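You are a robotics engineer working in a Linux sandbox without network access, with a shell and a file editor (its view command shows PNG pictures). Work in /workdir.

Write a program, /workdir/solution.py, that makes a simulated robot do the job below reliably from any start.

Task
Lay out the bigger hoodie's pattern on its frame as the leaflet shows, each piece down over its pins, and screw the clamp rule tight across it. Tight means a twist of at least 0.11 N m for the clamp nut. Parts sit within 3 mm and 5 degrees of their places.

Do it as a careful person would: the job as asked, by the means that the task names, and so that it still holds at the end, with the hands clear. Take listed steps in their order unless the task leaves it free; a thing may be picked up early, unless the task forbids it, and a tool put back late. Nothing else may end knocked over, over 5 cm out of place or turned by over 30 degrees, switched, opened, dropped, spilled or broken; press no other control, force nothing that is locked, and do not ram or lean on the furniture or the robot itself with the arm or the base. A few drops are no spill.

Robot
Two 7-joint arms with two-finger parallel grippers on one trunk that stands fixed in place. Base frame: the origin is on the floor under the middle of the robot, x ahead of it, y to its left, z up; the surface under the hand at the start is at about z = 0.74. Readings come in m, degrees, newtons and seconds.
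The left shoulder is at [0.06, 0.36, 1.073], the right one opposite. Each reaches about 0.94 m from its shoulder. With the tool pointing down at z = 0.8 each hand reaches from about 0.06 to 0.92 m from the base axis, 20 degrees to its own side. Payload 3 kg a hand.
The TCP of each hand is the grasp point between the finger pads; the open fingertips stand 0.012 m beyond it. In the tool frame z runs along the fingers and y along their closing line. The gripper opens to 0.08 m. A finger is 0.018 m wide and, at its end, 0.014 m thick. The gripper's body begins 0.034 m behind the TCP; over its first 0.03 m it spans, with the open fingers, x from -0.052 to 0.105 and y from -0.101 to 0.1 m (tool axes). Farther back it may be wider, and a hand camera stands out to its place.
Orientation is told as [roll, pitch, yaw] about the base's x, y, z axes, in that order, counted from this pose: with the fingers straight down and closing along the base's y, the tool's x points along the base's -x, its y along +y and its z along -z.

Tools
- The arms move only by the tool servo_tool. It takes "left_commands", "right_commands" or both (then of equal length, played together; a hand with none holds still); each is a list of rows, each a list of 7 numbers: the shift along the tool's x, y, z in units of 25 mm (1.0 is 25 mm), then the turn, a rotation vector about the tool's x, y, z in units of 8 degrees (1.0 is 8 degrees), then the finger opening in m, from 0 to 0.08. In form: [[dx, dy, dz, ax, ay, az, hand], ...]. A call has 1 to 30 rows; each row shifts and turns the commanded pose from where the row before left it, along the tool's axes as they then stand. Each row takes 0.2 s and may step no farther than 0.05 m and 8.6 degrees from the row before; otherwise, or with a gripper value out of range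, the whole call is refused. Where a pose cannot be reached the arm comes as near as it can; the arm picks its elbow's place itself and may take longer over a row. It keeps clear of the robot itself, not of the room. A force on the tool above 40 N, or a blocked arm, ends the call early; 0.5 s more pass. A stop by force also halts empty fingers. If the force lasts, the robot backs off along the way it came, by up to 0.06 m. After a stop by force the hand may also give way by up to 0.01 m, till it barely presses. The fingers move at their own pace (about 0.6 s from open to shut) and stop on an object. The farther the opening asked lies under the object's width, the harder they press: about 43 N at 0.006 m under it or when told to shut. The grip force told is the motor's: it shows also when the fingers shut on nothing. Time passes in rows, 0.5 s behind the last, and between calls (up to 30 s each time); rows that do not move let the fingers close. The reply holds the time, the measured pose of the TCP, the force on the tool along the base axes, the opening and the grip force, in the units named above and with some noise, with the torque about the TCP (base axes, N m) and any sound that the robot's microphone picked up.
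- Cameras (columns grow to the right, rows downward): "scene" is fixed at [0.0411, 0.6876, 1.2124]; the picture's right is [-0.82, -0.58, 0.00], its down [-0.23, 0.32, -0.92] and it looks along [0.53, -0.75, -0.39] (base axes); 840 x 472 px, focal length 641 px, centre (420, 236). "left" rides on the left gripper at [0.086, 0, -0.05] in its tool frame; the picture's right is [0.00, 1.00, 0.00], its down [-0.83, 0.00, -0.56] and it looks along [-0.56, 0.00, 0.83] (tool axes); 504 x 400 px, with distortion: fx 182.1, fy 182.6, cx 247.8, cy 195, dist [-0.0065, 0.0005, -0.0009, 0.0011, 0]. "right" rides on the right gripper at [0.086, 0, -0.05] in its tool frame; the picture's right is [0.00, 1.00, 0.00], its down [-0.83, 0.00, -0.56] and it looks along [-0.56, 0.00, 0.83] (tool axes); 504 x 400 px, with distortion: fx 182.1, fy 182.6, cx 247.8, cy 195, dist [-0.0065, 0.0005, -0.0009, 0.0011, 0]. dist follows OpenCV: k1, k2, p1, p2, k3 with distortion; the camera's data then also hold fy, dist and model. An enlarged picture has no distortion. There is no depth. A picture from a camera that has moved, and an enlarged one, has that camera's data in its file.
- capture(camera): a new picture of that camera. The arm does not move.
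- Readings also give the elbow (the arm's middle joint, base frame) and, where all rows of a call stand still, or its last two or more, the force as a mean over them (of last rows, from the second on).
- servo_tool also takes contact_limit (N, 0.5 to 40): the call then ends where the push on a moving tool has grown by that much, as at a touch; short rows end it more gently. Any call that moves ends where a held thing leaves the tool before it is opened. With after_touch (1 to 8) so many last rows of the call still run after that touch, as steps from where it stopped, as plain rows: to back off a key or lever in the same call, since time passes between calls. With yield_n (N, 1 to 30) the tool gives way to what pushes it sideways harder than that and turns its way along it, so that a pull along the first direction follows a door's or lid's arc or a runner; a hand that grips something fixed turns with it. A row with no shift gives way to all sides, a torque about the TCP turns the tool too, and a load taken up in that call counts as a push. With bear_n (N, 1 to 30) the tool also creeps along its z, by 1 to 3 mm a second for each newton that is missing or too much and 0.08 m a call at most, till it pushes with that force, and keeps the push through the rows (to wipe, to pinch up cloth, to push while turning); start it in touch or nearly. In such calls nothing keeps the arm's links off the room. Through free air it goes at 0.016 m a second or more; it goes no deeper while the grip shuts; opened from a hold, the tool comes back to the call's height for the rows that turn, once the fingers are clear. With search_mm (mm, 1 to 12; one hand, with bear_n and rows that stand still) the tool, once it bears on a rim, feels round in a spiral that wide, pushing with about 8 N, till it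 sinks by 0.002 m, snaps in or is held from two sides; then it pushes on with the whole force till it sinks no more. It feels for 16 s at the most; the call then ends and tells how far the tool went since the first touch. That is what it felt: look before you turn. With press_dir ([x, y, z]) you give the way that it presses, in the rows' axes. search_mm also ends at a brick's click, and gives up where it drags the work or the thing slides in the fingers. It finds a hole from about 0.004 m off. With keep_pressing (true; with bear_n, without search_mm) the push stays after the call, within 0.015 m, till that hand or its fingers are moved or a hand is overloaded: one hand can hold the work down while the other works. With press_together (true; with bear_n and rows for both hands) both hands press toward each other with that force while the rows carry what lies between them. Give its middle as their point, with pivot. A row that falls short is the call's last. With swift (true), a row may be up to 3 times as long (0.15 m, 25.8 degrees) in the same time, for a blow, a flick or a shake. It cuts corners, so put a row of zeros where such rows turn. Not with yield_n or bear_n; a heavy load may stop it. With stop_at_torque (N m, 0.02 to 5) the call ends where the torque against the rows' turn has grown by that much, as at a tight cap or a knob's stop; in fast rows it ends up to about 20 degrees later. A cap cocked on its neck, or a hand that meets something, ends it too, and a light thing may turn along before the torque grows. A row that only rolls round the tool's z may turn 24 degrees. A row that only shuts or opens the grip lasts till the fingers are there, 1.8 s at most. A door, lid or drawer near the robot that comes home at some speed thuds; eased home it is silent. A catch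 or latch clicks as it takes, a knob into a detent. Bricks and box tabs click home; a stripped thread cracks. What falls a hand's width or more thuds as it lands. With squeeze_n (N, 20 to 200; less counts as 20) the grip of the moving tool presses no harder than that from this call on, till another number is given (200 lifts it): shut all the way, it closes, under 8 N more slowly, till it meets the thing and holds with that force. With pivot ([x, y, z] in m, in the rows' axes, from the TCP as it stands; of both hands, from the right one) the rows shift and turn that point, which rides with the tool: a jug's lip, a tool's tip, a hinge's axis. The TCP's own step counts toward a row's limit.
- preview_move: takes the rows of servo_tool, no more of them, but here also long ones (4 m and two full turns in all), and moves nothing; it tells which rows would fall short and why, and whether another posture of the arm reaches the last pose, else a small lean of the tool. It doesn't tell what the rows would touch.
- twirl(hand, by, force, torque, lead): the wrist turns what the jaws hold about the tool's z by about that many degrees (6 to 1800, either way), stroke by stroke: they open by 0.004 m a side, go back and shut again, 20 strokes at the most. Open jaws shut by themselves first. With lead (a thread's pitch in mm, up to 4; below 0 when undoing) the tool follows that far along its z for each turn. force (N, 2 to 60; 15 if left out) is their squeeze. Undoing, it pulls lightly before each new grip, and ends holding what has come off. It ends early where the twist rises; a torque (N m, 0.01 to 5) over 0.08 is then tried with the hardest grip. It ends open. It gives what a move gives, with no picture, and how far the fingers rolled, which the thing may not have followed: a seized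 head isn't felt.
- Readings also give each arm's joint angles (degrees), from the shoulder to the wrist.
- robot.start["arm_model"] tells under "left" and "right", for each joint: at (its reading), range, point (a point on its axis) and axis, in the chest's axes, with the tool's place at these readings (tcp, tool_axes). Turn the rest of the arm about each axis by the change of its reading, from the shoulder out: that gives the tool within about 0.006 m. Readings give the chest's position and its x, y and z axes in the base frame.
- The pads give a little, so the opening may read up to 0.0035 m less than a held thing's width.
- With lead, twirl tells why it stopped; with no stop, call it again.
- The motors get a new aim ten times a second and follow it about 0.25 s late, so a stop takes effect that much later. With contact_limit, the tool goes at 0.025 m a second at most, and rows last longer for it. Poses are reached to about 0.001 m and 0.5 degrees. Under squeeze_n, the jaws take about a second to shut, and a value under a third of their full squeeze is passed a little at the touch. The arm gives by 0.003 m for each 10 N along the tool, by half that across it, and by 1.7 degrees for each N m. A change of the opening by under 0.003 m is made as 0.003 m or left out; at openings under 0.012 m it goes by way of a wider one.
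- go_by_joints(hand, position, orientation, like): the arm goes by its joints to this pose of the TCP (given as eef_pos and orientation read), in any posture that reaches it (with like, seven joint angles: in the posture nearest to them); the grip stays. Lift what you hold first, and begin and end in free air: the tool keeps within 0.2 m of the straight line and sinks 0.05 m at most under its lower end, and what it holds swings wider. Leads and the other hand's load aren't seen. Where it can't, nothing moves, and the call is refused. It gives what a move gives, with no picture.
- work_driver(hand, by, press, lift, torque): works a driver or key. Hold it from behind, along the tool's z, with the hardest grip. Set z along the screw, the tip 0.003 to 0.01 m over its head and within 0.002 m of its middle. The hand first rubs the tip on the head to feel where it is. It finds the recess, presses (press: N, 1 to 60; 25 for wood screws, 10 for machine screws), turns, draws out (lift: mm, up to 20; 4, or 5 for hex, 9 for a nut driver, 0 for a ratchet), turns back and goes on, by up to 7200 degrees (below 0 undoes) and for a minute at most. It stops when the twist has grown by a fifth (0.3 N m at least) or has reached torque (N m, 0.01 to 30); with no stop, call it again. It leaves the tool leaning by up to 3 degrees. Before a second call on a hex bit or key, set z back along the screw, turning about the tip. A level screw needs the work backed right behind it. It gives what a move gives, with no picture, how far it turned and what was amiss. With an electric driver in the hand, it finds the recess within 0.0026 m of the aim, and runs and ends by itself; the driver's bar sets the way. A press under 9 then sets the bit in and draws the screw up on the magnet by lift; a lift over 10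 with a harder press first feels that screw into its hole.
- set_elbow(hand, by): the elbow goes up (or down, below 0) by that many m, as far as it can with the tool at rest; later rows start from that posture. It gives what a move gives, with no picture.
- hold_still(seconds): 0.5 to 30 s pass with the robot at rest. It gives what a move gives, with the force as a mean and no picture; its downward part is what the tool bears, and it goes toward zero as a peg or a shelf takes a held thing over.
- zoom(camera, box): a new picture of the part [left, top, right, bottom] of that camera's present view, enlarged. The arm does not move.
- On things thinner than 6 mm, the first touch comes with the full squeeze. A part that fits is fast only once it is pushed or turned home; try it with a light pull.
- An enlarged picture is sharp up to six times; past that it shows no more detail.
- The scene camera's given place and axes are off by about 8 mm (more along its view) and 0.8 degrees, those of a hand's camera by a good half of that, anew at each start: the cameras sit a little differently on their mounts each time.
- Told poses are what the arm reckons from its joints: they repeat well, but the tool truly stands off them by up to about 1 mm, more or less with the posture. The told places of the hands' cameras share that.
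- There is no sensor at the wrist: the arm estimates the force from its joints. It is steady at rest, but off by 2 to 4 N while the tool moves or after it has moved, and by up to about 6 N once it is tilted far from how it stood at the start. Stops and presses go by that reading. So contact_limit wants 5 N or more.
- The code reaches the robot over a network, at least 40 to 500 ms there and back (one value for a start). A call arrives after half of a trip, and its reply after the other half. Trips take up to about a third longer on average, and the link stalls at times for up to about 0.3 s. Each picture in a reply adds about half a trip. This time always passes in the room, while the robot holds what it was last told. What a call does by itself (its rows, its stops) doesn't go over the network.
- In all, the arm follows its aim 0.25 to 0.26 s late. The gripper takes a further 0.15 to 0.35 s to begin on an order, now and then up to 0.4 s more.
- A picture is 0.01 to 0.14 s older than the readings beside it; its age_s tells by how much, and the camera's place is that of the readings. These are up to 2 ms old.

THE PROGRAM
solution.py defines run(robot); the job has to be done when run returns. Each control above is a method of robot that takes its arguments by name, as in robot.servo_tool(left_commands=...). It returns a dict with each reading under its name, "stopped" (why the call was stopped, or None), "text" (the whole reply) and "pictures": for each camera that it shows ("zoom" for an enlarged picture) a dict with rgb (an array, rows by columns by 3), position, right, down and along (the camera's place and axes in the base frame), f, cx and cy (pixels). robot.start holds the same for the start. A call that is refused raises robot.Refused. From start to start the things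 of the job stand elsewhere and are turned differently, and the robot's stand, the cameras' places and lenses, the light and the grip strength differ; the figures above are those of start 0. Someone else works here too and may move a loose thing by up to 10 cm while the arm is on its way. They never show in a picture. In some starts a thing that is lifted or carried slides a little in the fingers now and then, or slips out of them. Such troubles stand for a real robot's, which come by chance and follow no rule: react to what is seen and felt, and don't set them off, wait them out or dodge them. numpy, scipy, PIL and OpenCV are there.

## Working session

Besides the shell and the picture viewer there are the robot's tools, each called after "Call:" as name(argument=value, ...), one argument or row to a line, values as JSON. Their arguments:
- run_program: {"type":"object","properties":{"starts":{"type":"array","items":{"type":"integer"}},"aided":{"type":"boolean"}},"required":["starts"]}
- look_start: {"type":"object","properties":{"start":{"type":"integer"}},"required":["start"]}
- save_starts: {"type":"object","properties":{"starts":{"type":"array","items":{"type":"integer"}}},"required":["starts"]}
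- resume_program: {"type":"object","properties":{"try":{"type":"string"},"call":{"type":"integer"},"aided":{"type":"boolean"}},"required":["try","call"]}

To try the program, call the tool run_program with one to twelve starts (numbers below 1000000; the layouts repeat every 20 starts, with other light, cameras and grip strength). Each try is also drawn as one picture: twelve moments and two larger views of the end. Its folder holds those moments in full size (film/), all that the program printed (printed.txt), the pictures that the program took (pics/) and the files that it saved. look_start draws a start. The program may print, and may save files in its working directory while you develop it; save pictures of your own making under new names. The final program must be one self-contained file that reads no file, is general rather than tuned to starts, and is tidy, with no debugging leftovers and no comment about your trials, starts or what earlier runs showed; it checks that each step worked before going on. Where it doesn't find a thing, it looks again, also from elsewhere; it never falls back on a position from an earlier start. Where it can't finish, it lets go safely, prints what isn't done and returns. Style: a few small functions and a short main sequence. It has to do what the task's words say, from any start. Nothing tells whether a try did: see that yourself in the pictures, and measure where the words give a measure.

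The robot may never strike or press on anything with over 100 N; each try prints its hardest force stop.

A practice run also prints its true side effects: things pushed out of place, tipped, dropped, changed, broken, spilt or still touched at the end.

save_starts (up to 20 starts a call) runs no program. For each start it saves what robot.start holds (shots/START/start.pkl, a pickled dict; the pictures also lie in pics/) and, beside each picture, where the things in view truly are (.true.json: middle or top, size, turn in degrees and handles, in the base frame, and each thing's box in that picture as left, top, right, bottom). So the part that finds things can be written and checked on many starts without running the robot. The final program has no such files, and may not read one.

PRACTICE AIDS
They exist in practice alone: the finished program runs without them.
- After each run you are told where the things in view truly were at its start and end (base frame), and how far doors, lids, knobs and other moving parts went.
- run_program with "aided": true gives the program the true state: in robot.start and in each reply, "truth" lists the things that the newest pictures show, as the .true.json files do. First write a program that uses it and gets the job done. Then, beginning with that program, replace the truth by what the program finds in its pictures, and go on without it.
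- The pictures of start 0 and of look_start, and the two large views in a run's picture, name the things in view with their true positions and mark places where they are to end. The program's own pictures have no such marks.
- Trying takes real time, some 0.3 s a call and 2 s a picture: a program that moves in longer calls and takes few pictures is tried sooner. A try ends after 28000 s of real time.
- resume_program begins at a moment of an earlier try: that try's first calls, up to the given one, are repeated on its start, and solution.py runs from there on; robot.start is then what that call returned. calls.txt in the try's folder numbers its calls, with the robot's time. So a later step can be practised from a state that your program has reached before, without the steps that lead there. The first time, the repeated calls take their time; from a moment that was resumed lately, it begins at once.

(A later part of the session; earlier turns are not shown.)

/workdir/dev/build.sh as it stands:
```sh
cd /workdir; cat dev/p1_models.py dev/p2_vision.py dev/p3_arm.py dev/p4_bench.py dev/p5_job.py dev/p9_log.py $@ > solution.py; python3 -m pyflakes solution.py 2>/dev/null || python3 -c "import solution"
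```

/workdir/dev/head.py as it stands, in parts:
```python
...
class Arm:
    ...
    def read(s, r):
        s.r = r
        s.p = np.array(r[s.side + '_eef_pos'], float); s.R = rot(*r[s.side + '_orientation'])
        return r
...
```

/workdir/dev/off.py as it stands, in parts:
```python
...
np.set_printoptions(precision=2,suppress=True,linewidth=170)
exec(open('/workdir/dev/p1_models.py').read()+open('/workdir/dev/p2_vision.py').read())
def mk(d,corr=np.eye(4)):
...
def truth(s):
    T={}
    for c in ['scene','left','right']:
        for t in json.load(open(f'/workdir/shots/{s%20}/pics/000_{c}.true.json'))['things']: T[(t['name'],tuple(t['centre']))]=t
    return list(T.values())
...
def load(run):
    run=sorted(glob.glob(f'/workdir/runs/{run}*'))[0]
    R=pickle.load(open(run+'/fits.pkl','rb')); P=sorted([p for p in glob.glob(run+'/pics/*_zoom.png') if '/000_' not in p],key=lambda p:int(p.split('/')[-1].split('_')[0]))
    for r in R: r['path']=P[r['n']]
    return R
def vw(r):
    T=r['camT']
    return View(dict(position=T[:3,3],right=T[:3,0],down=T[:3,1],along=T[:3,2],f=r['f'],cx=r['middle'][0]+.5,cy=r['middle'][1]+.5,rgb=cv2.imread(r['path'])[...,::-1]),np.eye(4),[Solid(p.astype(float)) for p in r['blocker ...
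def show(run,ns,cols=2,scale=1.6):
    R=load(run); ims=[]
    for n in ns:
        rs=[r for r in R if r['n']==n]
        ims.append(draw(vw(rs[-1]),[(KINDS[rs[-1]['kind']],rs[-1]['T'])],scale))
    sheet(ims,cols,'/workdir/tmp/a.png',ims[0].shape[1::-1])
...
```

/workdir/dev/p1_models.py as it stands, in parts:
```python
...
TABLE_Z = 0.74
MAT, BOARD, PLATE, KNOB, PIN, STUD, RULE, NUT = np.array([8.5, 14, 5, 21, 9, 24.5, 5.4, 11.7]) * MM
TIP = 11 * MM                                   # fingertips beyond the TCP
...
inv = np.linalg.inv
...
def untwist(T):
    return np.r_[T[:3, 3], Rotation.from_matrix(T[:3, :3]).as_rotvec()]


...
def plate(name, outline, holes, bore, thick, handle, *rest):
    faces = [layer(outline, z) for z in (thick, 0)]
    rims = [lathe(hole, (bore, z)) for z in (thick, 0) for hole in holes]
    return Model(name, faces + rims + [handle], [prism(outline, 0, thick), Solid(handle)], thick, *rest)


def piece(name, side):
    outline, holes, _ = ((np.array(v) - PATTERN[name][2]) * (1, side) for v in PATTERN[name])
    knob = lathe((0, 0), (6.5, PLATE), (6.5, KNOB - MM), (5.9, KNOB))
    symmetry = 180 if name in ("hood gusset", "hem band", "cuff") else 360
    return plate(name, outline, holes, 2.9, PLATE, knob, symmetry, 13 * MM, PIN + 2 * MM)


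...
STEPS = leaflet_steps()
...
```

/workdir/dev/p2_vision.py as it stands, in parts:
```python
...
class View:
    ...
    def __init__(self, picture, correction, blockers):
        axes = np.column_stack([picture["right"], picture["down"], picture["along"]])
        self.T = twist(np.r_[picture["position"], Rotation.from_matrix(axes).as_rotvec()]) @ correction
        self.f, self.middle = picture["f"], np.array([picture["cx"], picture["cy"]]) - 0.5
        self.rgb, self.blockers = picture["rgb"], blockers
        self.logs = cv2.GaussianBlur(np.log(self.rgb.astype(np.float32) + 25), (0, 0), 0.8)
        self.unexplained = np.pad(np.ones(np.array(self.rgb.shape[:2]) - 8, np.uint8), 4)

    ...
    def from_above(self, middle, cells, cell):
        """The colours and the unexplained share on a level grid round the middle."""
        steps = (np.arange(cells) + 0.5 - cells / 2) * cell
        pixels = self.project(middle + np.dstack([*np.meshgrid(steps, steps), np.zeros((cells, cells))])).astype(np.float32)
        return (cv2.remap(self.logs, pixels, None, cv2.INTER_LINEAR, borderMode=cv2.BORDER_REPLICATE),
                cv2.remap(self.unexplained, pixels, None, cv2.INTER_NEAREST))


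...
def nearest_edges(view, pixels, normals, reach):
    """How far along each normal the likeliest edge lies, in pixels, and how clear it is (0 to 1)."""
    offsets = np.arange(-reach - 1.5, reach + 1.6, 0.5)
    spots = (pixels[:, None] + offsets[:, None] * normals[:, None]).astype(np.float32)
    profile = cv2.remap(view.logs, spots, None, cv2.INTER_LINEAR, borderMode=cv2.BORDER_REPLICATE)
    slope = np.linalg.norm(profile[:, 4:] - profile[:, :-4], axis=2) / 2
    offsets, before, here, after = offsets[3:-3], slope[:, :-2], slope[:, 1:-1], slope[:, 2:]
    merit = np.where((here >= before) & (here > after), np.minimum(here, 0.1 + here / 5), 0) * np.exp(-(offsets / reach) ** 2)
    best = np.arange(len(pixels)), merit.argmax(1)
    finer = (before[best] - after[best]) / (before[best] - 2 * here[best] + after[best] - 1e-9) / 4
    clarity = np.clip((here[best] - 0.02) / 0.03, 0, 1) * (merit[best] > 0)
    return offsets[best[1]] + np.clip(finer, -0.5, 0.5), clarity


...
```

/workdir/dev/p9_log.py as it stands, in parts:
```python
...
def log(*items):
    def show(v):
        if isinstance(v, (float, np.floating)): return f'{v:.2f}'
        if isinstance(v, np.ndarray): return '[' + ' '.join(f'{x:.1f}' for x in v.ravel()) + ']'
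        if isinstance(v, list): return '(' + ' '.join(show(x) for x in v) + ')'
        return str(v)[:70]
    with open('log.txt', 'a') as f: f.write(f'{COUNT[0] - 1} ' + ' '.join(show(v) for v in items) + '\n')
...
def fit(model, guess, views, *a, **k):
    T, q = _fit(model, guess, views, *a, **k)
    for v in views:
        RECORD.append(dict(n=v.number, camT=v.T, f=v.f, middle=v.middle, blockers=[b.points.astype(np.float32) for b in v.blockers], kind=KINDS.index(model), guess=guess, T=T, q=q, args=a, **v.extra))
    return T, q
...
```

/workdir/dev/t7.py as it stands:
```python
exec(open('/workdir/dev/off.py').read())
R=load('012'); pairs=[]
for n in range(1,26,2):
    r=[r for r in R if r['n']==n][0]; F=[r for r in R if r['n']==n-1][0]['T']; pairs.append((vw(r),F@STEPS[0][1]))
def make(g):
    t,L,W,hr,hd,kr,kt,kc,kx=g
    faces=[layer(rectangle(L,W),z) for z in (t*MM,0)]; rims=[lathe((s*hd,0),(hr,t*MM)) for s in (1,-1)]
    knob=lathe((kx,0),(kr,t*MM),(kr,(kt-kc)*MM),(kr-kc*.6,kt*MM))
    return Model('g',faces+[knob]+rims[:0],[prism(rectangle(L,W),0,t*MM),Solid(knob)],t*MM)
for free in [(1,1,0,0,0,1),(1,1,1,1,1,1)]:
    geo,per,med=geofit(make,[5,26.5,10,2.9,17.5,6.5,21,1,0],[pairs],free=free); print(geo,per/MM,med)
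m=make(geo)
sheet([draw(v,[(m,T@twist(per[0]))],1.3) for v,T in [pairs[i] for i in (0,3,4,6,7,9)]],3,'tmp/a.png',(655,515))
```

```bash
cd /workdir; ls runs/012_start0/pics | grep png | tr '\n' ' '; cat runs/012_start0/log.txt; head -5 runs/012_start0/calls.txt; tail -5 runs/012_start0/calls.txt
```

```text
210_zoom.png 211_left.png 216_zoom.png 217_zoom.png 219_zoom.png 220_zoom.png 222_zoom.png 223_zoom.png 225_zoom.png 226_zoom.png 228_zoom.png 229_zoom.png 232_zoom.png 233_zoom.png 235_zoom.png 236_zoom.png 238_zoom.png 239_zoom.png 241_zoom.png 242_zoom.png 245_zoom.png 246_zoom.png 249_zoom.png 250_zoom.png 252_zoom.png 253_zoom.png 256_zoom.png 257_zoom.png 1 (80, 0, 24) 0 frame 0.84 [622.8 -40.7 766.3] rel 0.65 [78.8 -0.2 1.4 0.0 0.0 0.3] (-124.60 -67.40 141.90 65.40 40.90 60.20 15.40)
3 (80, 0, 60) 0 frame 0.89 [622.7 -40.9 766.1] rel 0.69 [79.8 -0.2 0.1 -0.1 0.1 0.1] (-123.20 -63.90 140.00 67.10 40.40 62.60 15.30)
5 (100, 0, 75) 0 frame 0.85 [622.5 -40.6 766.1] rel 0.61 [79.6 -0.1 0.2 0.1 0.3 0.2] (-126.60 -66.40 139.70 59.10 39.90 66.90 16.60)
7 (40, 0, 40) 0 frame 0.92 [622.8 -40.7 766.1] rel 0.58 [79.7 -0.3 0.8 -0.6 -1.1 0.4] (-117.70 -59.70 140.60 79.20 41.40 56.20 13.70)
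9 (0, 0, 35) 0 frame 0.88 [622.9 -41.0 765.9] rel 0.62 [80.7 -0.1 0.1 -0.4 -0.2 0.1] (-111.80 -55.50 139.60 89.50 43.10 51.80 12.50)
11 (70, 0, 45) (0, 0, -60) frame 0.90 [622.8 -41.1 766.3] rel 0.86 [78.7 0.7 1.5 1.3 0.9 -0.5] (-123.40 -62.70 142.90 70.10 38.60 59.60 -44.30)
13 (60, -60, 45) (0, 0, -90) frame 0.94 [622.0 -41.0 766.6] rel 0.82 [79.3 -0.2 0.6 0.2 0.3 0.0] (-122.30 -69.30 141.00 57.70 40.40 65.10 -68.10)
15 (60, 20, 40) (0, 0, -90) frame 0.93 [622.6 -41.2 766.2] rel 0.63 [79.3 -0.3 0.2 0.1 -0.0 0.2] (-119.60 -61.60 139.00 76.90 43.00 57.70 -78.60)
17 (60, 0, 45) (0, 0, 60) frame 0.86 [622.3 -40.9 766.3] rel 0.86 [78.4 -1.4 1.9 -1.9 1.2 1.1] (-111.60 -71.50 122.80 72.00 60.10 67.10 68.30)
19 (50, 40, 45) (0, 0, 80) frame 0.89 [622.1 -40.7 766.0] rel 0.82 [79.1 -0.5 1.0 -0.7 0.6 0.4] (-108.00 -69.70 120.10 81.80 63.20 65.60 81.90)
21 (0, 0, 70) (0, 0, -140) frame 0.97 [622.6 -40.8 766.2] rel 0.88 [79.3 -0.0 0.4 1.3 0.0 0.1] (-114.00 -49.60 142.60 90.90 36.00 52.10 -124.30)
23 (10, 0, 80) (0, 0, -170) frame 0.90 [622.5 -41.0 766.5] rel 0.80 [79.4 0.3 0.8 0.4 -0.8 0.2] (-115.90 -49.40 143.60 88.60 34.00 53.50 -153.20)
25 (-20, 0, 60) (0, -20, 0) frame 0.93 [621.6 -41.5 765.4] rel 0.56 [79.8 -0.0 0.8 0.0 -1.3 0.4] (-87.60 -62.70 121.20 104.40 64.60 36.00 4.70)
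1 2.8 s servo_tool
2 4.6 s servo_tool
3 4.6 s zoom
4 7.3 s servo_tool
5 7.3 s zoom
222 216.6 s zoom
223 216.8 s zoom
224 222.2 s servo_tool
225 222.3 s zoom
226 222.4 s zoom
```

```bash
cd /workdir; python3 - <<'E'
s=open('dev/off.py').read()
s=s.replace("    for r in R: r['path']=P[r['n']]\n","    first=sorted(glob.glob(run+'/pics/*.png'),key=lambda p:int(p.split('/')[-1].split('_')[0]))[0]\n    if P and P[0]==first and not first.split('/')[-1].startswith('000_'): P=P[1:]\n    for r in R: r['path']=P[r['n']]\n")
open('dev/off.py','w').write(s)
E
python3 dev/t7.py
```

```text
[ 5.62 26.35  9.88  2.9  17.5   6.55 22.32  1.17  0.03] [[-0.21 -0.14  0.07 -0.    0.    2.57]] 0.4313219597884405
[ 5.61 26.41  9.88  2.9  17.5   6.54 22.35  1.18 -0.03] [[-0.2  -0.14  0.04 -0.72  3.78  2.7 ]] 0.4198469352450354
```

View /workdir/tmp/a.png

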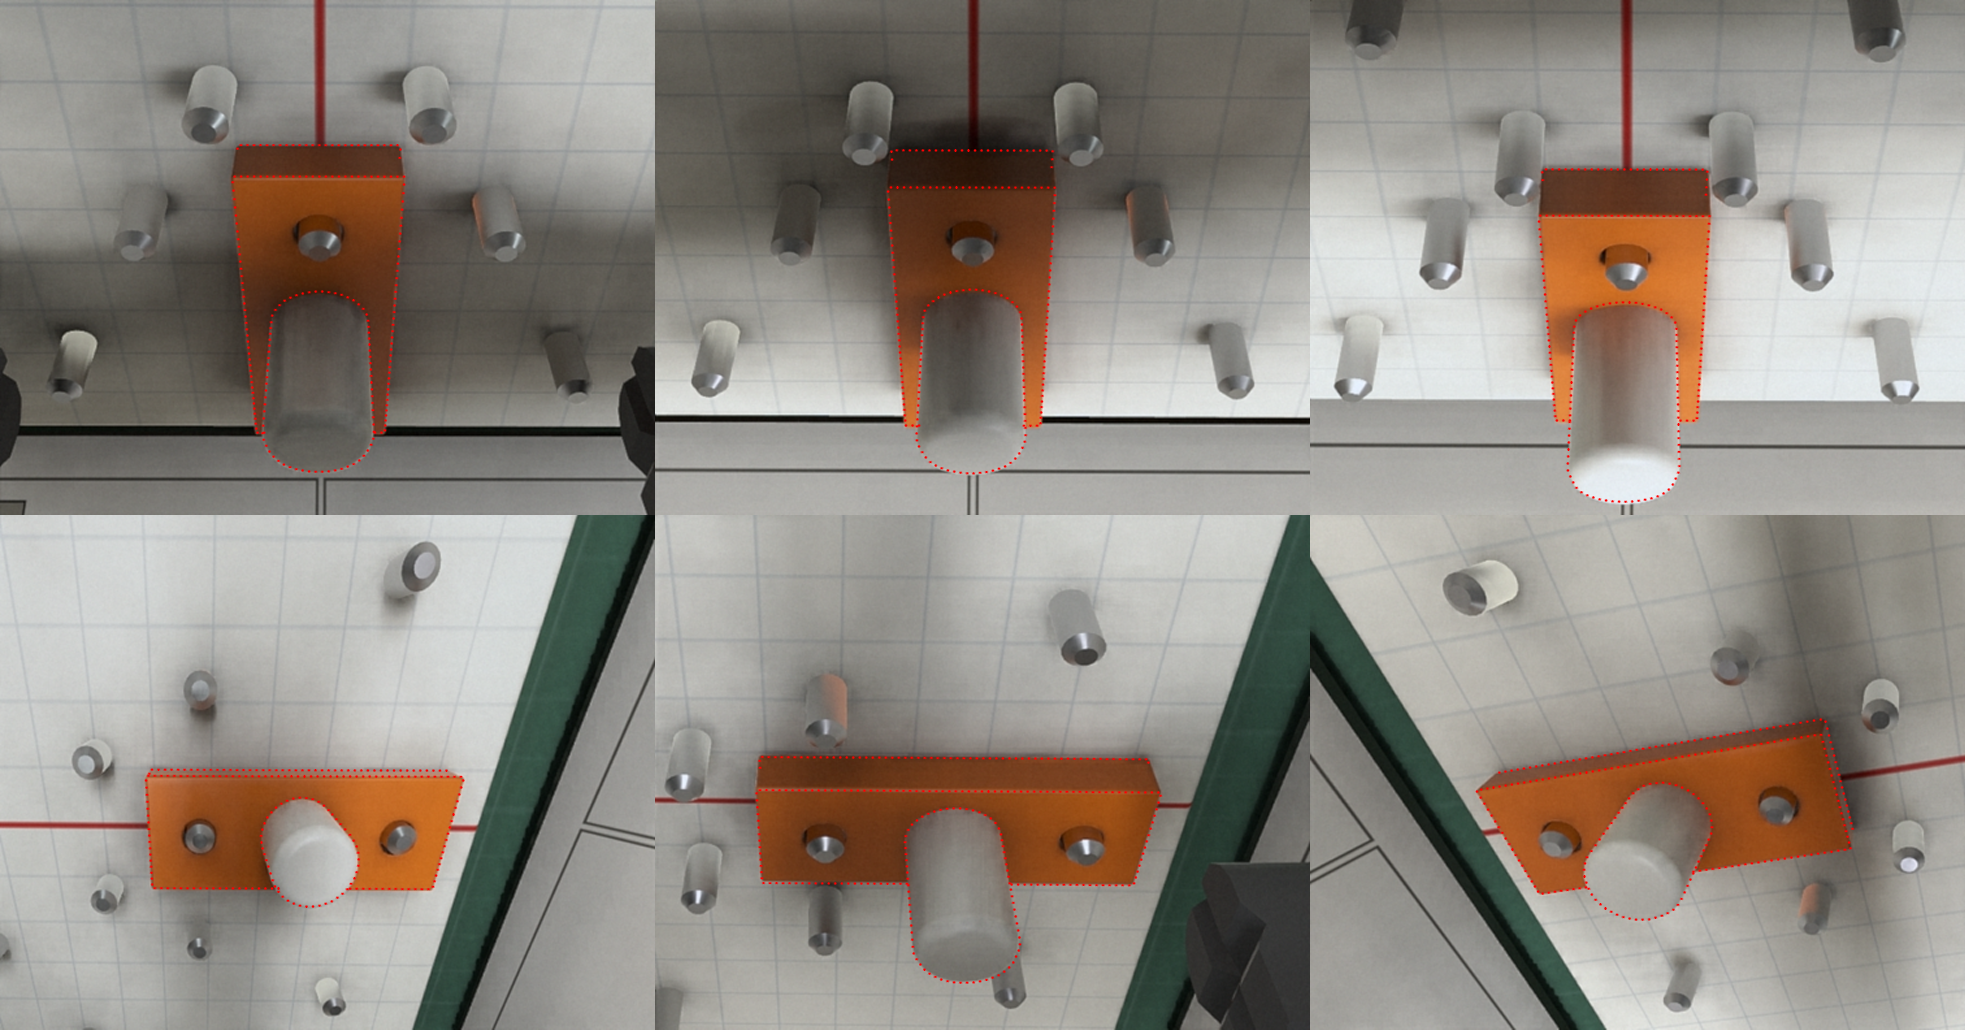

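```bash
cd /workdir; python3 - <<'E'
exec(open('dev/off.py').read())
for t in truth(0)[:6]: print(t)
for t in truth(9):
    if 'cuff' in t['name']: print(t)
E
tail -30 runs/012_start0/printed.txt | cut -c1-250
```

```text
{'name': 'front piece', 'centre': [0.5, 0.265, 0.76], 'size': [0.049, 0.094, 0.023], 'yaw': -86.0, 'tilt': 0, 'foot_top_z': [0.749, 0.772], 'box': [483, -1, 514, 58]}
{'name': 'front piece', 'centre': [0.68, -0.255, 0.76], 'size': [0.049, 0.094, 0.023], 'yaw': -93.0, 'tilt': 0, 'foot_top_z': [0.749, 0.772], 'box': [160, 119, 195, 168]}
{'name': 'yoke piece', 'centre': [0.71, -0.34, 0.76], 'size': [0.049, 0.043, 0.023], 'yaw': -78.0, 'tilt': 0, 'foot_top_z': [0.749, 0.772], 'box': [123, 147, 152, 169]}
{'name': 'yoke piece', 'centre': [0.62, 0.175, 0.76], 'size': [0.049, 0.043, 0.023], 'yaw': -98.0, 'tilt': 0, 'foot_top_z': [0.749, 0.772], 'box': [401, 93, 438, 122]}
{'name': 'side panel', 'centre': [0.51, 0.195, 0.76], 'size': [0.021, 0.094, 0.023], 'yaw': -93.0, 'tilt': 0, 'foot_top_z': [0.749, 0.772], 'box': [440, -14, 500, 66]}
{'name': 'side panel', 'centre': [0.464, -0.39, 0.76], 'size': [0.021, 0.094, 0.023], 'yaw': 142.0, 'tilt': 0, 'foot_top_z': [0.749, 0.772], 'box': [30, -14, 82, 22]}
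{'name': 'cuff piece', 'centre': [0.776, 0.341, 0.749], 'size': [0.036, 0.022, 0.023], 'yaw': 168.0, 'tilt': 106, 'foot_top_z': [0.735, 0.763], 'box': [450, 166, 476, 185]}
{'name': 'cuff piece', 'centre': [0.585, -0.34, 0.76], 'size': [0.036, 0.022, 0.023], 'yaw': -104.0, 'tilt': 0, 'foot_top_z': [0.749, 0.772], 'box': [124, 62, 149, 84]}
```

```bash
cd /workdir; sed -i 's/np.array(\[8.5, 14, 5, 21, 9, 24.5, 5.4, 11.7\])/np.array([8.5, 14, 5.5, 22.4, 9, 24.5, 5.4, 11.7])/; s/(6.5, PLATE), (6.5, KNOB - MM), (5.9, KNOB)/(6.55, PLATE), (6.55, KNOB - 1.2 * MM), (5.85, KNOB)/' dev/p1_models.py
cat > dev/t8.py <<'E'
exec(open('/workdir/dev/off.py').read())
U=np.repeat([1000,180/np.pi],3)
R=load('012'); g=STEPS[0][0]
for n in range(1,26,2):
    r=[r for r in R if r['n']==n][0]; F=[r for r in R if r['n']==n-1][0]['T']
    T,q=fit(g,F@STEPS[0][1],[vw(r)],(2,5)); print(n,round(q,2),untwist(inv(F)@T)*U)
E
python3 dev/t8.py; cat runs/011_start0/log.txt | cut -c1-200 | tail -30; tail -22 runs/010_start0/log.txt | cut -c1-200
```

```text
1 0.85 [79.83 -0.37 -0.34 -0.6   0.31 -0.07]
3 0.9 [79.55 -0.23 -0.16 -0.09  0.28  0.13]
5 0.84 [79.46 -0.11 -0.16  0.03  0.42  0.17]
7 0.83 [81.21 -0.19 -0.56 -0.47 -1.77  0.12]
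9 0.87 [80.08 -0.09 -0.13 -0.17 -0.11  0.13]
11 0.89 [79.35 -0.51 -0.21  0.24  0.02  0.17]
13 0.84 [79.27 -0.28 -0.02 -0.16 -0.06  0.09]
15 0.9 [79.33 -0.57 -0.44  0.03  0.04  0.08]
17 0.89 [79.84  0.4  -0.54 -0.32  0.01  0.13]
19 0.87 [79.35 -0.09 -0.02  0.1   0.11  0.22]
21 0.84 [79.35 -0.31 -0.42  0.59 -0.19  0.19]
23 0.82 [79.4   0.2   0.08 -0.13 -0.28  0.22]
25 0.94 [80.92 -0.2  -0.43 -0.33 -0.81  0.14]
1 start tcp [702.7 -40.8 801.1] frame [622.8 -40.8 766.1] rel [79.7 -0.2 13.2 -0.8 0.5 -0.4] held [0.9 0.3 21.6] (-0.60 -0.10 -0.70) ((0.70 -0.04 0.79))
3 above 0 tcp [703.0 -40.3 802.1] frame [622.7 -40.7 765.9] rel [79.8 0.0 14.3 -0.3 0.3 -0.1] held [1.2 0.1 21.6] (-1.10 -0.20 -0.10) ((0.70 -0.04 0.79))
3 move failed left stopped in row 12 (left hand): the force on the tool changed by as muc [-0.9 -0.1 -8.9 -0.0 -0.0 0.0] (-123.20 -65.20 141.60 69.00 41.80 57.20 14.20)
5 down 0 tcp [703.3 -40.7 799.0] frame [622.5 -40.9 766.0] rel [80.3 -0.1 11.0 1.0 0.3 0.2] held [1.2 0.2 21.7] (-0.20 0.20 0.60) ((0.70 -0.04 0.78))
7 above -1 tcp [701.8 -40.0 803.2] frame [622.6 -41.0 766.0] rel [78.6 0.7 15.3 0.9 0.2 0.4] held [1.2 0.2 21.7] (-0.90 -0.90 0.40) ((0.70 -0.04 0.79))
9 down -1 tcp [701.4 -40.5 790.3] frame [622.6 -40.7 766.1] rel [78.0 -0.2 2.7 -0.6 0.7 -0.6] held [1.5 0.1 21.5] (-0.60 -1.20 0.70) ((0.70 -0.04 0.78))
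11 above -2 tcp [700.4 -40.6 802.9] frame [622.7 -40.8 766.1] rel [77.1 -0.1 15.2 -0.2 0.5 -0.2] held [1.2 0.2 21.5] (-1.30 -0.50 0.10) ((0.70 -0.04 0.79))
13 down -2 tcp [701.1 -40.4 790.1] frame [622.7 -40.7 766.4] rel [77.6 -0.1 2.3 -1.3 0.8 -0.8] held [1.4 0.0 21.4] (0.40 -0.20 0.80) ((0.70 -0.04 0.78))
15 above -3 tcp [699.7 -40.8 803.4] frame [622.5 -40.7 766.0] rel [76.3 -0.5 15.3 0.1 0.6 1.3] held [1.5 0.0 21.9] (-0.60 -0.50 -0.40) ((0.70 -0.04 0.79))
17 down -3 tcp [700.6 -40.7 790.5] frame [622.8 -40.6 766.4] rel [76.9 -0.1 3.0 0.7 0.9 1.6] held [1.6 0.5 21.0] (2.50 -0.30 2.10) ((0.70 -0.04 0.78))
19 above 1 tcp [704.0 -41.2 802.8] frame [622.5 -40.8 766.1] rel [81.4 -0.7 15.1 -0.0 0.2 0.0] held [0.7 0.1 21.4] (-1.50 0.00 0.20) ((0.70 -0.04 0.79))
19 move failed left stopped in row 13 (left hand): the force on the tool changed by as muc [-1.7 -1.1 -8.7 -0.0 -0.0 0.0] (-122.60 -66.30 139.90 68.00 43.60 58.20 13.70)
21 down 1 tcp [705.1 -41.7 798.9] frame [622.5 -40.7 766.2] rel [82.1 -1.2 11.1 -0.1 0.5 -0.1] held [1.2 0.3 21.5] (0.10 0.40 -0.20) ((0.70 -0.04 0.78))
  miss [2.4 0.6 3.2]
  held 0.72 [0.1 0.2 -0.0 -0.1 0.1 0.2] [0.7 0.3 21.8]
  frame 0.86 [-0.0 0.2 0.1 -0.0 -0.0 -0.0]
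  miss [0.2 0.4 0.5]
move failed left stopped in row 6 (left hand): the force on the tool changed by as much as was asked; the commanded pose now lies on the row's line, as far along as the tool got [-1.2 -0.2 -11.6 0.2 0
  down [0.7 -0.4 11.0 -0.3 0.1 0.7] (-0.20 0.30 -0.60)
  held 0.73 [-0.1 -0.4 0.0 0.0 0.5 0.1] [0.9 -0.1 21.7]
  frame 0.89 [-0.1 -0.3 -0.1 -0.0 0.0 0.0]
  miss [1.0 0.2 0.5]
  held 0.73 [-0.2 0.5 0.1 0.1 0.1 -0.4] [1.0 0.4 21.6]
  frame 0.84 [0.0 0.2 0.0 0.0 0.1 0.0]
  miss [0.8 0.5 0.8]
  held 0.72 [-0.3 -0.1 0.1 0.2 0.1 0.3] [1.3 0.3 21.6]
  frame 0.86 [-0.2 -0.1 0.1 -0.0 -0.0 -0.0]
  miss [0.1 0.3 0.1]
move failed left stopped in row 5 (left hand): the force on the tool changed by as much as was asked; the commanded pose now lies on the row's line, as far along as the tool got [0.4 0.1 -11.0 -0.1 -0
  down [0.3 0.3 11.1 0.1 0.0 0.3] (-0.80 1.10 0.30)
  held 0.75 [0.3 -0.2 -0.2 -0.6 0.6 -0.0] [1.1 0.1 21.8]
  frame 0.88 [0.4 0.0 -0.2 -0.0 0.0 0.0]
  miss [0.4 0.5 1.4]
move failed left stopped in row 6 (left hand): the force on the tool changed by as much as was asked; the commanded pose now lies on the row's line, as far along as the tool got [0.3 -0.7 -10.2 0.0 -0
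  down [-0.0 -0.4 11.0 -0.9 0.3 -0.2] (-1.60 -0.70 0.70)
```

```bash
cd /workdir; python3 - <<'E'
s=open('dev/p2_vision.py').read()
s=s.replace("        self.logs = cv2.GaussianBlur(np.log(self.rgb.astype(np.float32) + 25), (0, 0), 0.8)\n","        self.colours = cv2.GaussianBlur(self.rgb.astype(np.float32) + 25, (0, 0), 0.8)\n")
s=s.replace("return (cv2.remap(self.logs, pixels, None, cv2.INTER_LINEAR, borderMode=cv2.BORDER_REPLICATE),","return (np.log(cv2.remap(self.colours, pixels, None, cv2.INTER_LINEAR, borderMode=cv2.BORDER_REPLICATE)),")
s=s.replace("""    profile = cv2.remap(view.logs, spots, None, cv2.INTER_LINEAR, borderMode=cv2.BORDER_REPLICATE)
    slope = np.linalg.norm(profile[:, 4:] - profile[:, :-4], axis=2) / 2
""","""    profile = cv2.remap(view.colours, spots, None, cv2.INTER_LINEAR, borderMode=cv2.BORDER_REPLICATE)
    slope = np.linalg.norm((profile[:, 4:] - profile[:, :-4]) / profile.mean(1, keepdims=True), axis=2) / 2
""")
open('dev/p2_vision.py','w').write(s)
s=open('dev/t7.py').read()
s=s.replace("[5,26.5,10,2.9,17.5,6.5,21,1,0]","[5.5,26.5,10,2.9,17.5,6.5,22.5,1,0]").replace("rims[:0]","rims")
open('dev/t7.py','w').write(s)
E
python3 dev/t7.py; python3 dev/t8.py
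```

```text
[ 5.72 26.35  9.9   3.07 17.48  6.53 22.35  1.14  0.02] [[-0.21 -0.13  0.04 -0.    0.    2.41]] 0.46175768052279487
[ 5.7  26.42  9.9   3.08 17.51  6.53 22.38  1.17 -0.03] [[-0.21 -0.13  0.02 -0.57  4.15  2.41]] 0.44590224467164324
1 0.85 [79.7  -0.35 -0.3  -0.48  0.54 -0.04]
3 0.91 [79.51 -0.22 -0.1  -0.06  0.29  0.11]
5 0.81 [79.49 -0.1  -0.18  0.03  0.35  0.12]
7 0.82 [79.8  -0.24 -0.03 -0.42 -0.24  0.33]
9 0.86 [79.87 -0.08 -0.04 -0.12 -0.04  0.14]
11 0.87 [79.31 -0.46 -0.13  0.17  0.01  0.18]
13 0.84 [79.25 -0.31  0.1  -0.62 -0.22  0.18]
15 0.89 [79.31 -0.46 -0.35 -0.01  0.    0.13]
17 0.89 [79.79  0.34 -0.46 -0.29 -0.    0.12]
19 0.85 [79.34 -0.1   0.02  0.12 -0.01  0.13]
21 0.8 [79.29 -0.19 -0.13  0.68 -0.11  0.17]
23 0.77 [79.4   0.19  0.18 -0.38 -0.06  0.2 ]
25 0.95 [80.62 -0.2  -0.34 -0.32 -0.71  0.15]
```

```bash
cd /workdir; python3 - <<'E'
s=open('dev/p1_models.py').read()
s=s.replace("[8.5, 14, 5.5, 22.4,","[8.5, 14, 5.65, 22.4,")
s=s.replace("    return plate(name, outline, holes, 2.9, PLATE,","    outline = outline - 0.1 * np.sign(outline - outline.mean(0))\n    return plate(name, outline, holes, 3.05, PLATE,")
open('dev/p1_models.py','w').write(s)
E
cat > dev/t9.py <<'E'
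exec(open('/workdir/dev/off.py').read())
U=np.repeat([1000,180/np.pi],3)
R=load('011'); g=STEPS[0][0]
ns=sorted({r['n'] for r in R})
for n in ns[::2]:
    a=[r for r in R if r['n']==n][0]; b=[r for r in R if r['n']==n+1][0]
    if a['kind']==0: a,b=b,a
    F,qf=fit(FRAME,b['T'],[vw(b)],(3,1),3)
    T,q=fit(g,a['T'],[vw(a)],(2,5)); T,q=fit(g,T,[vw(a)],(2,5),1); print(n,round(q,2),round(qf,2),untwist(inv(F)@T)*U,(inv(a['tool'])@T)[:3,3]*1000)
E
python3 dev/t8.py; python3 dev/t9.py
```

```text
1 0.88 [79.79 -0.25 -0.28 -0.06 -0.07  0.17]
3 0.95 [79.14 -0.19  0.25  0.03  0.34  0.15]
5 0.91 [79.09 -0.1   0.39  0.02  0.57  0.11]
7 0.83 [79.5  -0.17  0.13 -0.08  0.18  0.13]
9 0.9 [79.09 -0.08  0.25 -0.07 -0.02  0.14]
11 0.88 [79.18 -0.27  0.01 -0.15  0.09  0.11]
13 0.86 [79.19 -0.23  0.38 -1.18 -0.17  0.13]
15 0.9 [79.26 -0.16 -0.2  -0.18  0.04  0.07]
17 0.91 [79.49  0.05 -0.2  -0.2   0.06  0.16]
19 0.85 [79.17 -0.27  0.25  0.11  0.07  0.14]
21 0.89 [79.26 -0.06  0.12 -0.07 -0.2   0.21]
23 0.9 [79.47  0.2   0.64 -0.69 -0.1   0.15]
25 0.95 [79.63 -0.17 -0.06 -0.12 -0.64  0.1 ]
0 0.68 0.87 [82.28 -0.36 10.7  -0.89  0.26  0.08] [-1.66  0.16 24.17]
2 0.69 0.87 [82.15 -0.19 11.94 -0.76  0.4   0.22] [-1.06 -0.06 24.06]
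4 0.69 0.84 [82.55 -0.62  8.68 -0.78  0.53  0.25] [-0.98 -0.3  24.18]
6 0.7 0.88 [80.75  0.2  12.96 -0.8   0.58  0.22] [-0.85 -0.24 24.16]
8 0.7 0.88 [80.87 -0.35  0.03 -0.63  0.31  0.34] [-1.32 -0.05 24.27]
10 0.7 0.88 [79.55 -0.39 12.73 -0.9   0.59  0.19] [-1.16 -0.06 24.04]
12 0.67 0.88 [80.5  -0.12 -0.31 -0.55  0.32  0.34] [-1.39  0.04 24.15]
14 0.71 0.87 [78.8  -0.71 12.84 -0.77  0.62  0.18] [-0.91 -0.11 24.5 ]
16 0.68 0.87 [80.04 -0.31  0.21 -0.32  0.22  0.34] [-1.47  0.32 23.94]
18 0.71 0.9 [83.81 -1.   12.71 -0.7   0.26  0.12] [-1.62 -0.09 23.96]
20 0.67 0.88 [84.57 -1.45  8.6  -0.86  0.46  0.08] [-1.26  0.08 24.07]
```

```bash
cd /workdir
sh dev/build.sh
```

```text
(no output)
```

Call:
run_program(
  starts=[0],
)

```text
start 0: the program ran to its end; ended at 186 s after 159 calls; force stops 0; side effects: pattern neck is still touched; picture: runs/013_start0/film.png
truly, at the start (base frame, m): front piece middle [0.5, 0.265, 0.76], turned -86.0 degrees; front piece middle [0.68, -0.255, 0.76], turned -93.0 degrees; yoke piece middle [0.71, -0.34, 0.76], turned -78.0 degrees; yoke piece middle [0.62, 0.175, 0.76], turned -98.0 degrees; side panel middle [0.51, 0.195, 0.76], turned -93.0 degrees; side panel middle [0.464, -0.39, 0.76], turned 142.0 degrees; sleeve piece middle [0.51, -0.255, 0.76], turned -87.0 degrees; sleeve piece middle [0.63, 0.265, 0.76], turned -94.0 degrees; cuff piece middle [0.581, 0.367, 0.751], turned -159.0 degrees; cuff piece middle [0.585, -0.34, 0.76], turned -104.0 degrees; hood half middle [0.705, 0.185, 0.76], turned -75.0 degrees; hood half middle [0.595, -0.265, 0.76], turned -110.0 degrees; centre strip middle [0.5, -0.312, 0.76], turned -90.0 degrees; neck insert middle [0.647, -0.34, 0.76], turned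 -65.0 degrees; hood gusset middle [0.51, 0.15, 0.76], turned -85.0 degrees; hem band middle [0.476, -0.102, 0.76], turned -90.0 degrees
truly, at the end (base frame, m): front piece middle [0.5, 0.265, 0.76], turned -86.0 degrees; front piece middle [0.68, -0.255, 0.76], turned -93.0 degrees; yoke piece middle [0.71, -0.34, 0.76], turned -78.0 degrees; yoke piece middle [0.62, 0.175, 0.76], turned -98.0 degrees; side panel middle [0.51, 0.195, 0.76], turned -93.0 degrees; side panel middle [0.464, -0.39, 0.76], turned 142.0 degrees; sleeve piece middle [0.51, -0.255, 0.76], turned -87.0 degrees; sleeve piece middle [0.63, 0.265, 0.76], turned -94.0 degrees; cuff piece middle [0.581, 0.367, 0.751], turned -159.0 degrees; cuff piece middle [0.585, -0.34, 0.76], turned -104.0 degrees; hood half middle [0.705, 0.185, 0.76], turned -75.0 degrees; hood half middle [0.595, -0.265, 0.76], turned -110.0 degrees; centre strip middle [0.5, -0.312, 0.76], turned -90.0 degrees; neck insert middle [0.647, -0.34, 0.796], turned -65.0 degrees; hood gusset middle [0.7, -0.04, 0.774], turned -90.0 degrees; hem band middle [0.476, -0.102, 0.76], turned -90.0 degrees
Not done: put
```

```bash
cd /workdir; tail -32 runs/013_start0/log.txt | cut -c1-160
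```

```text
53   seen neck insert 0.98 0.99 [21.9 -302.4 -13.7] 0.51 0.21
55   junk [104.1 -130.1 -18.2] 0
55   junk [104.0 -88.1 -18.2] 0
56   junk [103.9 -118.1 -18.2] 0
58   seen yoke 0.99 0.99 [91.0 -300.4 -13.2] 0.37 0.66
60   junk [103.9 123.9 -18.2] 0
62   seen hood gusset 0.53 0.53 [71.3 154.6 8.5] 85.36 -3.93
71   seen clamp rule 0.92 0.99 [-178.6 4.5 -12.1] 2.79 1.40
73   seen hood gusset 0.97 0.94 [-111.2 190.3 -12.3] 0.47 1.53
73 hood gusset 135.60
73   plan 0.71 left ([-0.3 0.4 5.1] [-0.1 -0.1 -0.1])
74   track 0.98 [0.5 0.3 -1.0 0.4 0.1 0.1]
75   track 0.85 [1.6 0.1 -1.3 -0.4 -1.3 0.1]
75   width 11.50 43.10
76   held 0.93 [-0.2 -0.5 0.3 0.5 0.7 -0.2] [0.7 -0.1 22.2]
76   plan 0.53 left ([-0.4 -0.6 0.2])
77   held 0.70 [-0.2 0.3 -0.1 -0.3 1.3 -0.1] [0.8 0.2 22.3]
78   frame 0.90 [1.0 1.5 -0.9 0.3 0.2 0.3]
78   miss [1.7 1.6 1.7]
79   held 0.69 [0.4 -0.4 -0.3 0.1 -0.3 0.2] [0.5 -0.2 22.6]
80   frame 0.87 [0.2 -0.2 0.1 -0.0 0.0 -0.0]
80   miss [0.2 0.2 1.0]
80   down [0.7 -0.3 -0.2 0.3 -0.5 -0.2] (0.00 0.20 2.00)
81   track 0.90 [-0.9 0.5 0.6 -0.4 -0.5 -0.2]
82   frame 0.92 [-0.1 0.4 -0.1 -0.0 -0.0 -0.0]
82   lies ([-0.1 -0.2 0.4 -0.1 -0.9 -0.3])
82 neck insert 166.90
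82   plan 0.82 right ([-0.4 0.4 84.9] [0.2 -0.1 60.2])
83   track 0.99 [0.5 0.7 -0.0 0.2 0.3 0.1]
84   track 0.86 [0.3 0.6 -0.7 1.0 -0.3 0.3]
84   width 12.00 42.60
85   held 0.92 [-0.2 -0.0 0.2 -2.3 0.1 -1.8] [0.5 0.1 21.5]
```

```bash
cd /workdir; head -48 runs/013_start0/log.txt | cut -c1-100
```

```text
0 frame 0.99 [621.7 -39.9 767.3]
5 calibrated 0.92 [621.7 -38.8 762.3] [1.4 -1.6 3.3 0.3 -0.0 -0.3]
6 frame 1.00 [615.9 -43.3 765.4]
11 calibrated 0.95 [620.8 -40.3 762.8] [5.7 0.1 4.4 -0.3 -0.5 0.4]
16   junk [99.9 125.9 -18.2] 0
18   seen hood half 1.00 1.00 [81.3 228.4 -10.4] 0.25 3.49
23   seen yoke 0.99 0.99 [2.8 215.2 -11.4] 0.30 2.46
25   seen cuff 0.96 0.84 [-39.2 408.1 -23.5] 1.95 -1.50
26   seen sleeve 0.97 0.99 [-2.7 305.4 -12.6] 0.90 0.77
29   seen hem band 0.93 0.92 [-144.2 -61.7 -9.9] 0.26 3.74
31   seen side panel 0.98 0.97 [-117.9 235.1 -11.8] 0.83 1.79
32   seen clamp nut 1.00 0.92 [-189.7 184.1 -9.7] 2.93 3.75
32   junk [-177.9 144.0 -18.2] 0.43
34   seen front 0.97 1.00 [-129.9 304.5 -12.6] 0.37 1.25
37   seen clamp rule 0.95 0.86 [-178.0 5.2 -16.3] 8.31 -9.87
38   seen clamp rule 0.52 0.51 [-178.4 -49.8 -19.6] 1.63 -6.48
40   seen centre strip 0.99 0.97 [-137.2 -272.2 -12.5] 0.63 1.11
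41   seen sleeve 0.95 0.96 [-123.7 -215.1 -14.8] 0.52 -1.08
42   seen front 0.50 0.45 [-161.5 -92.4 -11.7] 5.56 -9.60
42   junk [-108.1 -150.0 -18.2] 0.37
44   seen side panel 0.97 0.97 [-153.0 -344.0 -13.0] 0.61 0.70
46   seen clamp nut 0.79 0.81 [-81.6 -451.3 -3.0] 0.55 19.43
46   junk [-232.0 -438.1 -18.2] 0.31
49   seen hood half 0.93 0.95 [-29.6 -227.9 -15.7] 0.44 -1.92
50   seen front 0.97 0.99 [49.8 -215.6 -13.9] 0.22 -0.06
52   seen cuff 0.94 0.90 [-36.0 -300.5 -14.1] 0.42 -0.21
53   seen neck insert 0.98 0.99 [21.9 -302.4 -13.7] 0.51 0.21
55   junk [104.1 -130.1 -18.2] 0
55   junk [104.0 -88.1 -18.2] 0
56   junk [103.9 -118.1 -18.2] 0
58   seen yoke 0.99 0.99 [91.0 -300.4 -13.2] 0.37 0.66
60   junk [103.9 123.9 -18.2] 0
62   seen hood gusset 0.53 0.53 [71.3 154.6 8.5] 85.36 -3.93
71   seen clamp rule 0.92 0.99 [-178.6 4.5 -12.1] 2.79 1.40
73   seen hood gusset 0.97 0.94 [-111.2 190.3 -12.3] 0.47 1.53
73 hood gusset 135.60
73   plan 0.71 left ([-0.3 0.4 5.1] [-0.1 -0.1 -0.1])
74   track 0.98 [0.5 0.3 -1.0 0.4 0.1 0.1]
75   track 0.85 [1.6 0.1 -1.3 -0.4 -1.3 0.1]
75   width 11.50 43.10
76   held 0.93 [-0.2 -0.5 0.3 0.5 0.7 -0.2] [0.7 -0.1 22.2]
76   plan 0.53 left ([-0.4 -0.6 0.2])
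77   held 0.70 [-0.2 0.3 -0.1 -0.3 1.3 -0.1] [0.8 0.2 22.3]
78   frame 0.90 [1.0 1.5 -0.9 0.3 0.2 0.3]
78   miss [1.7 1.6 1.7]
79   held 0.69 [0.4 -0.4 -0.3 0.1 -0.3 0.2] [0.5 -0.2 22.6]
80   frame 0.87 [0.2 -0.2 0.1 -0.0 0.0 -0.0]
80   miss [0.2 0.2 1.0]
```

```bash
cd /workdir; python3 - <<'E'
exec(open('dev/off.py').read())
show('013',[32,46,37,71],2,1.5)
E
```

```text
(no output)
```

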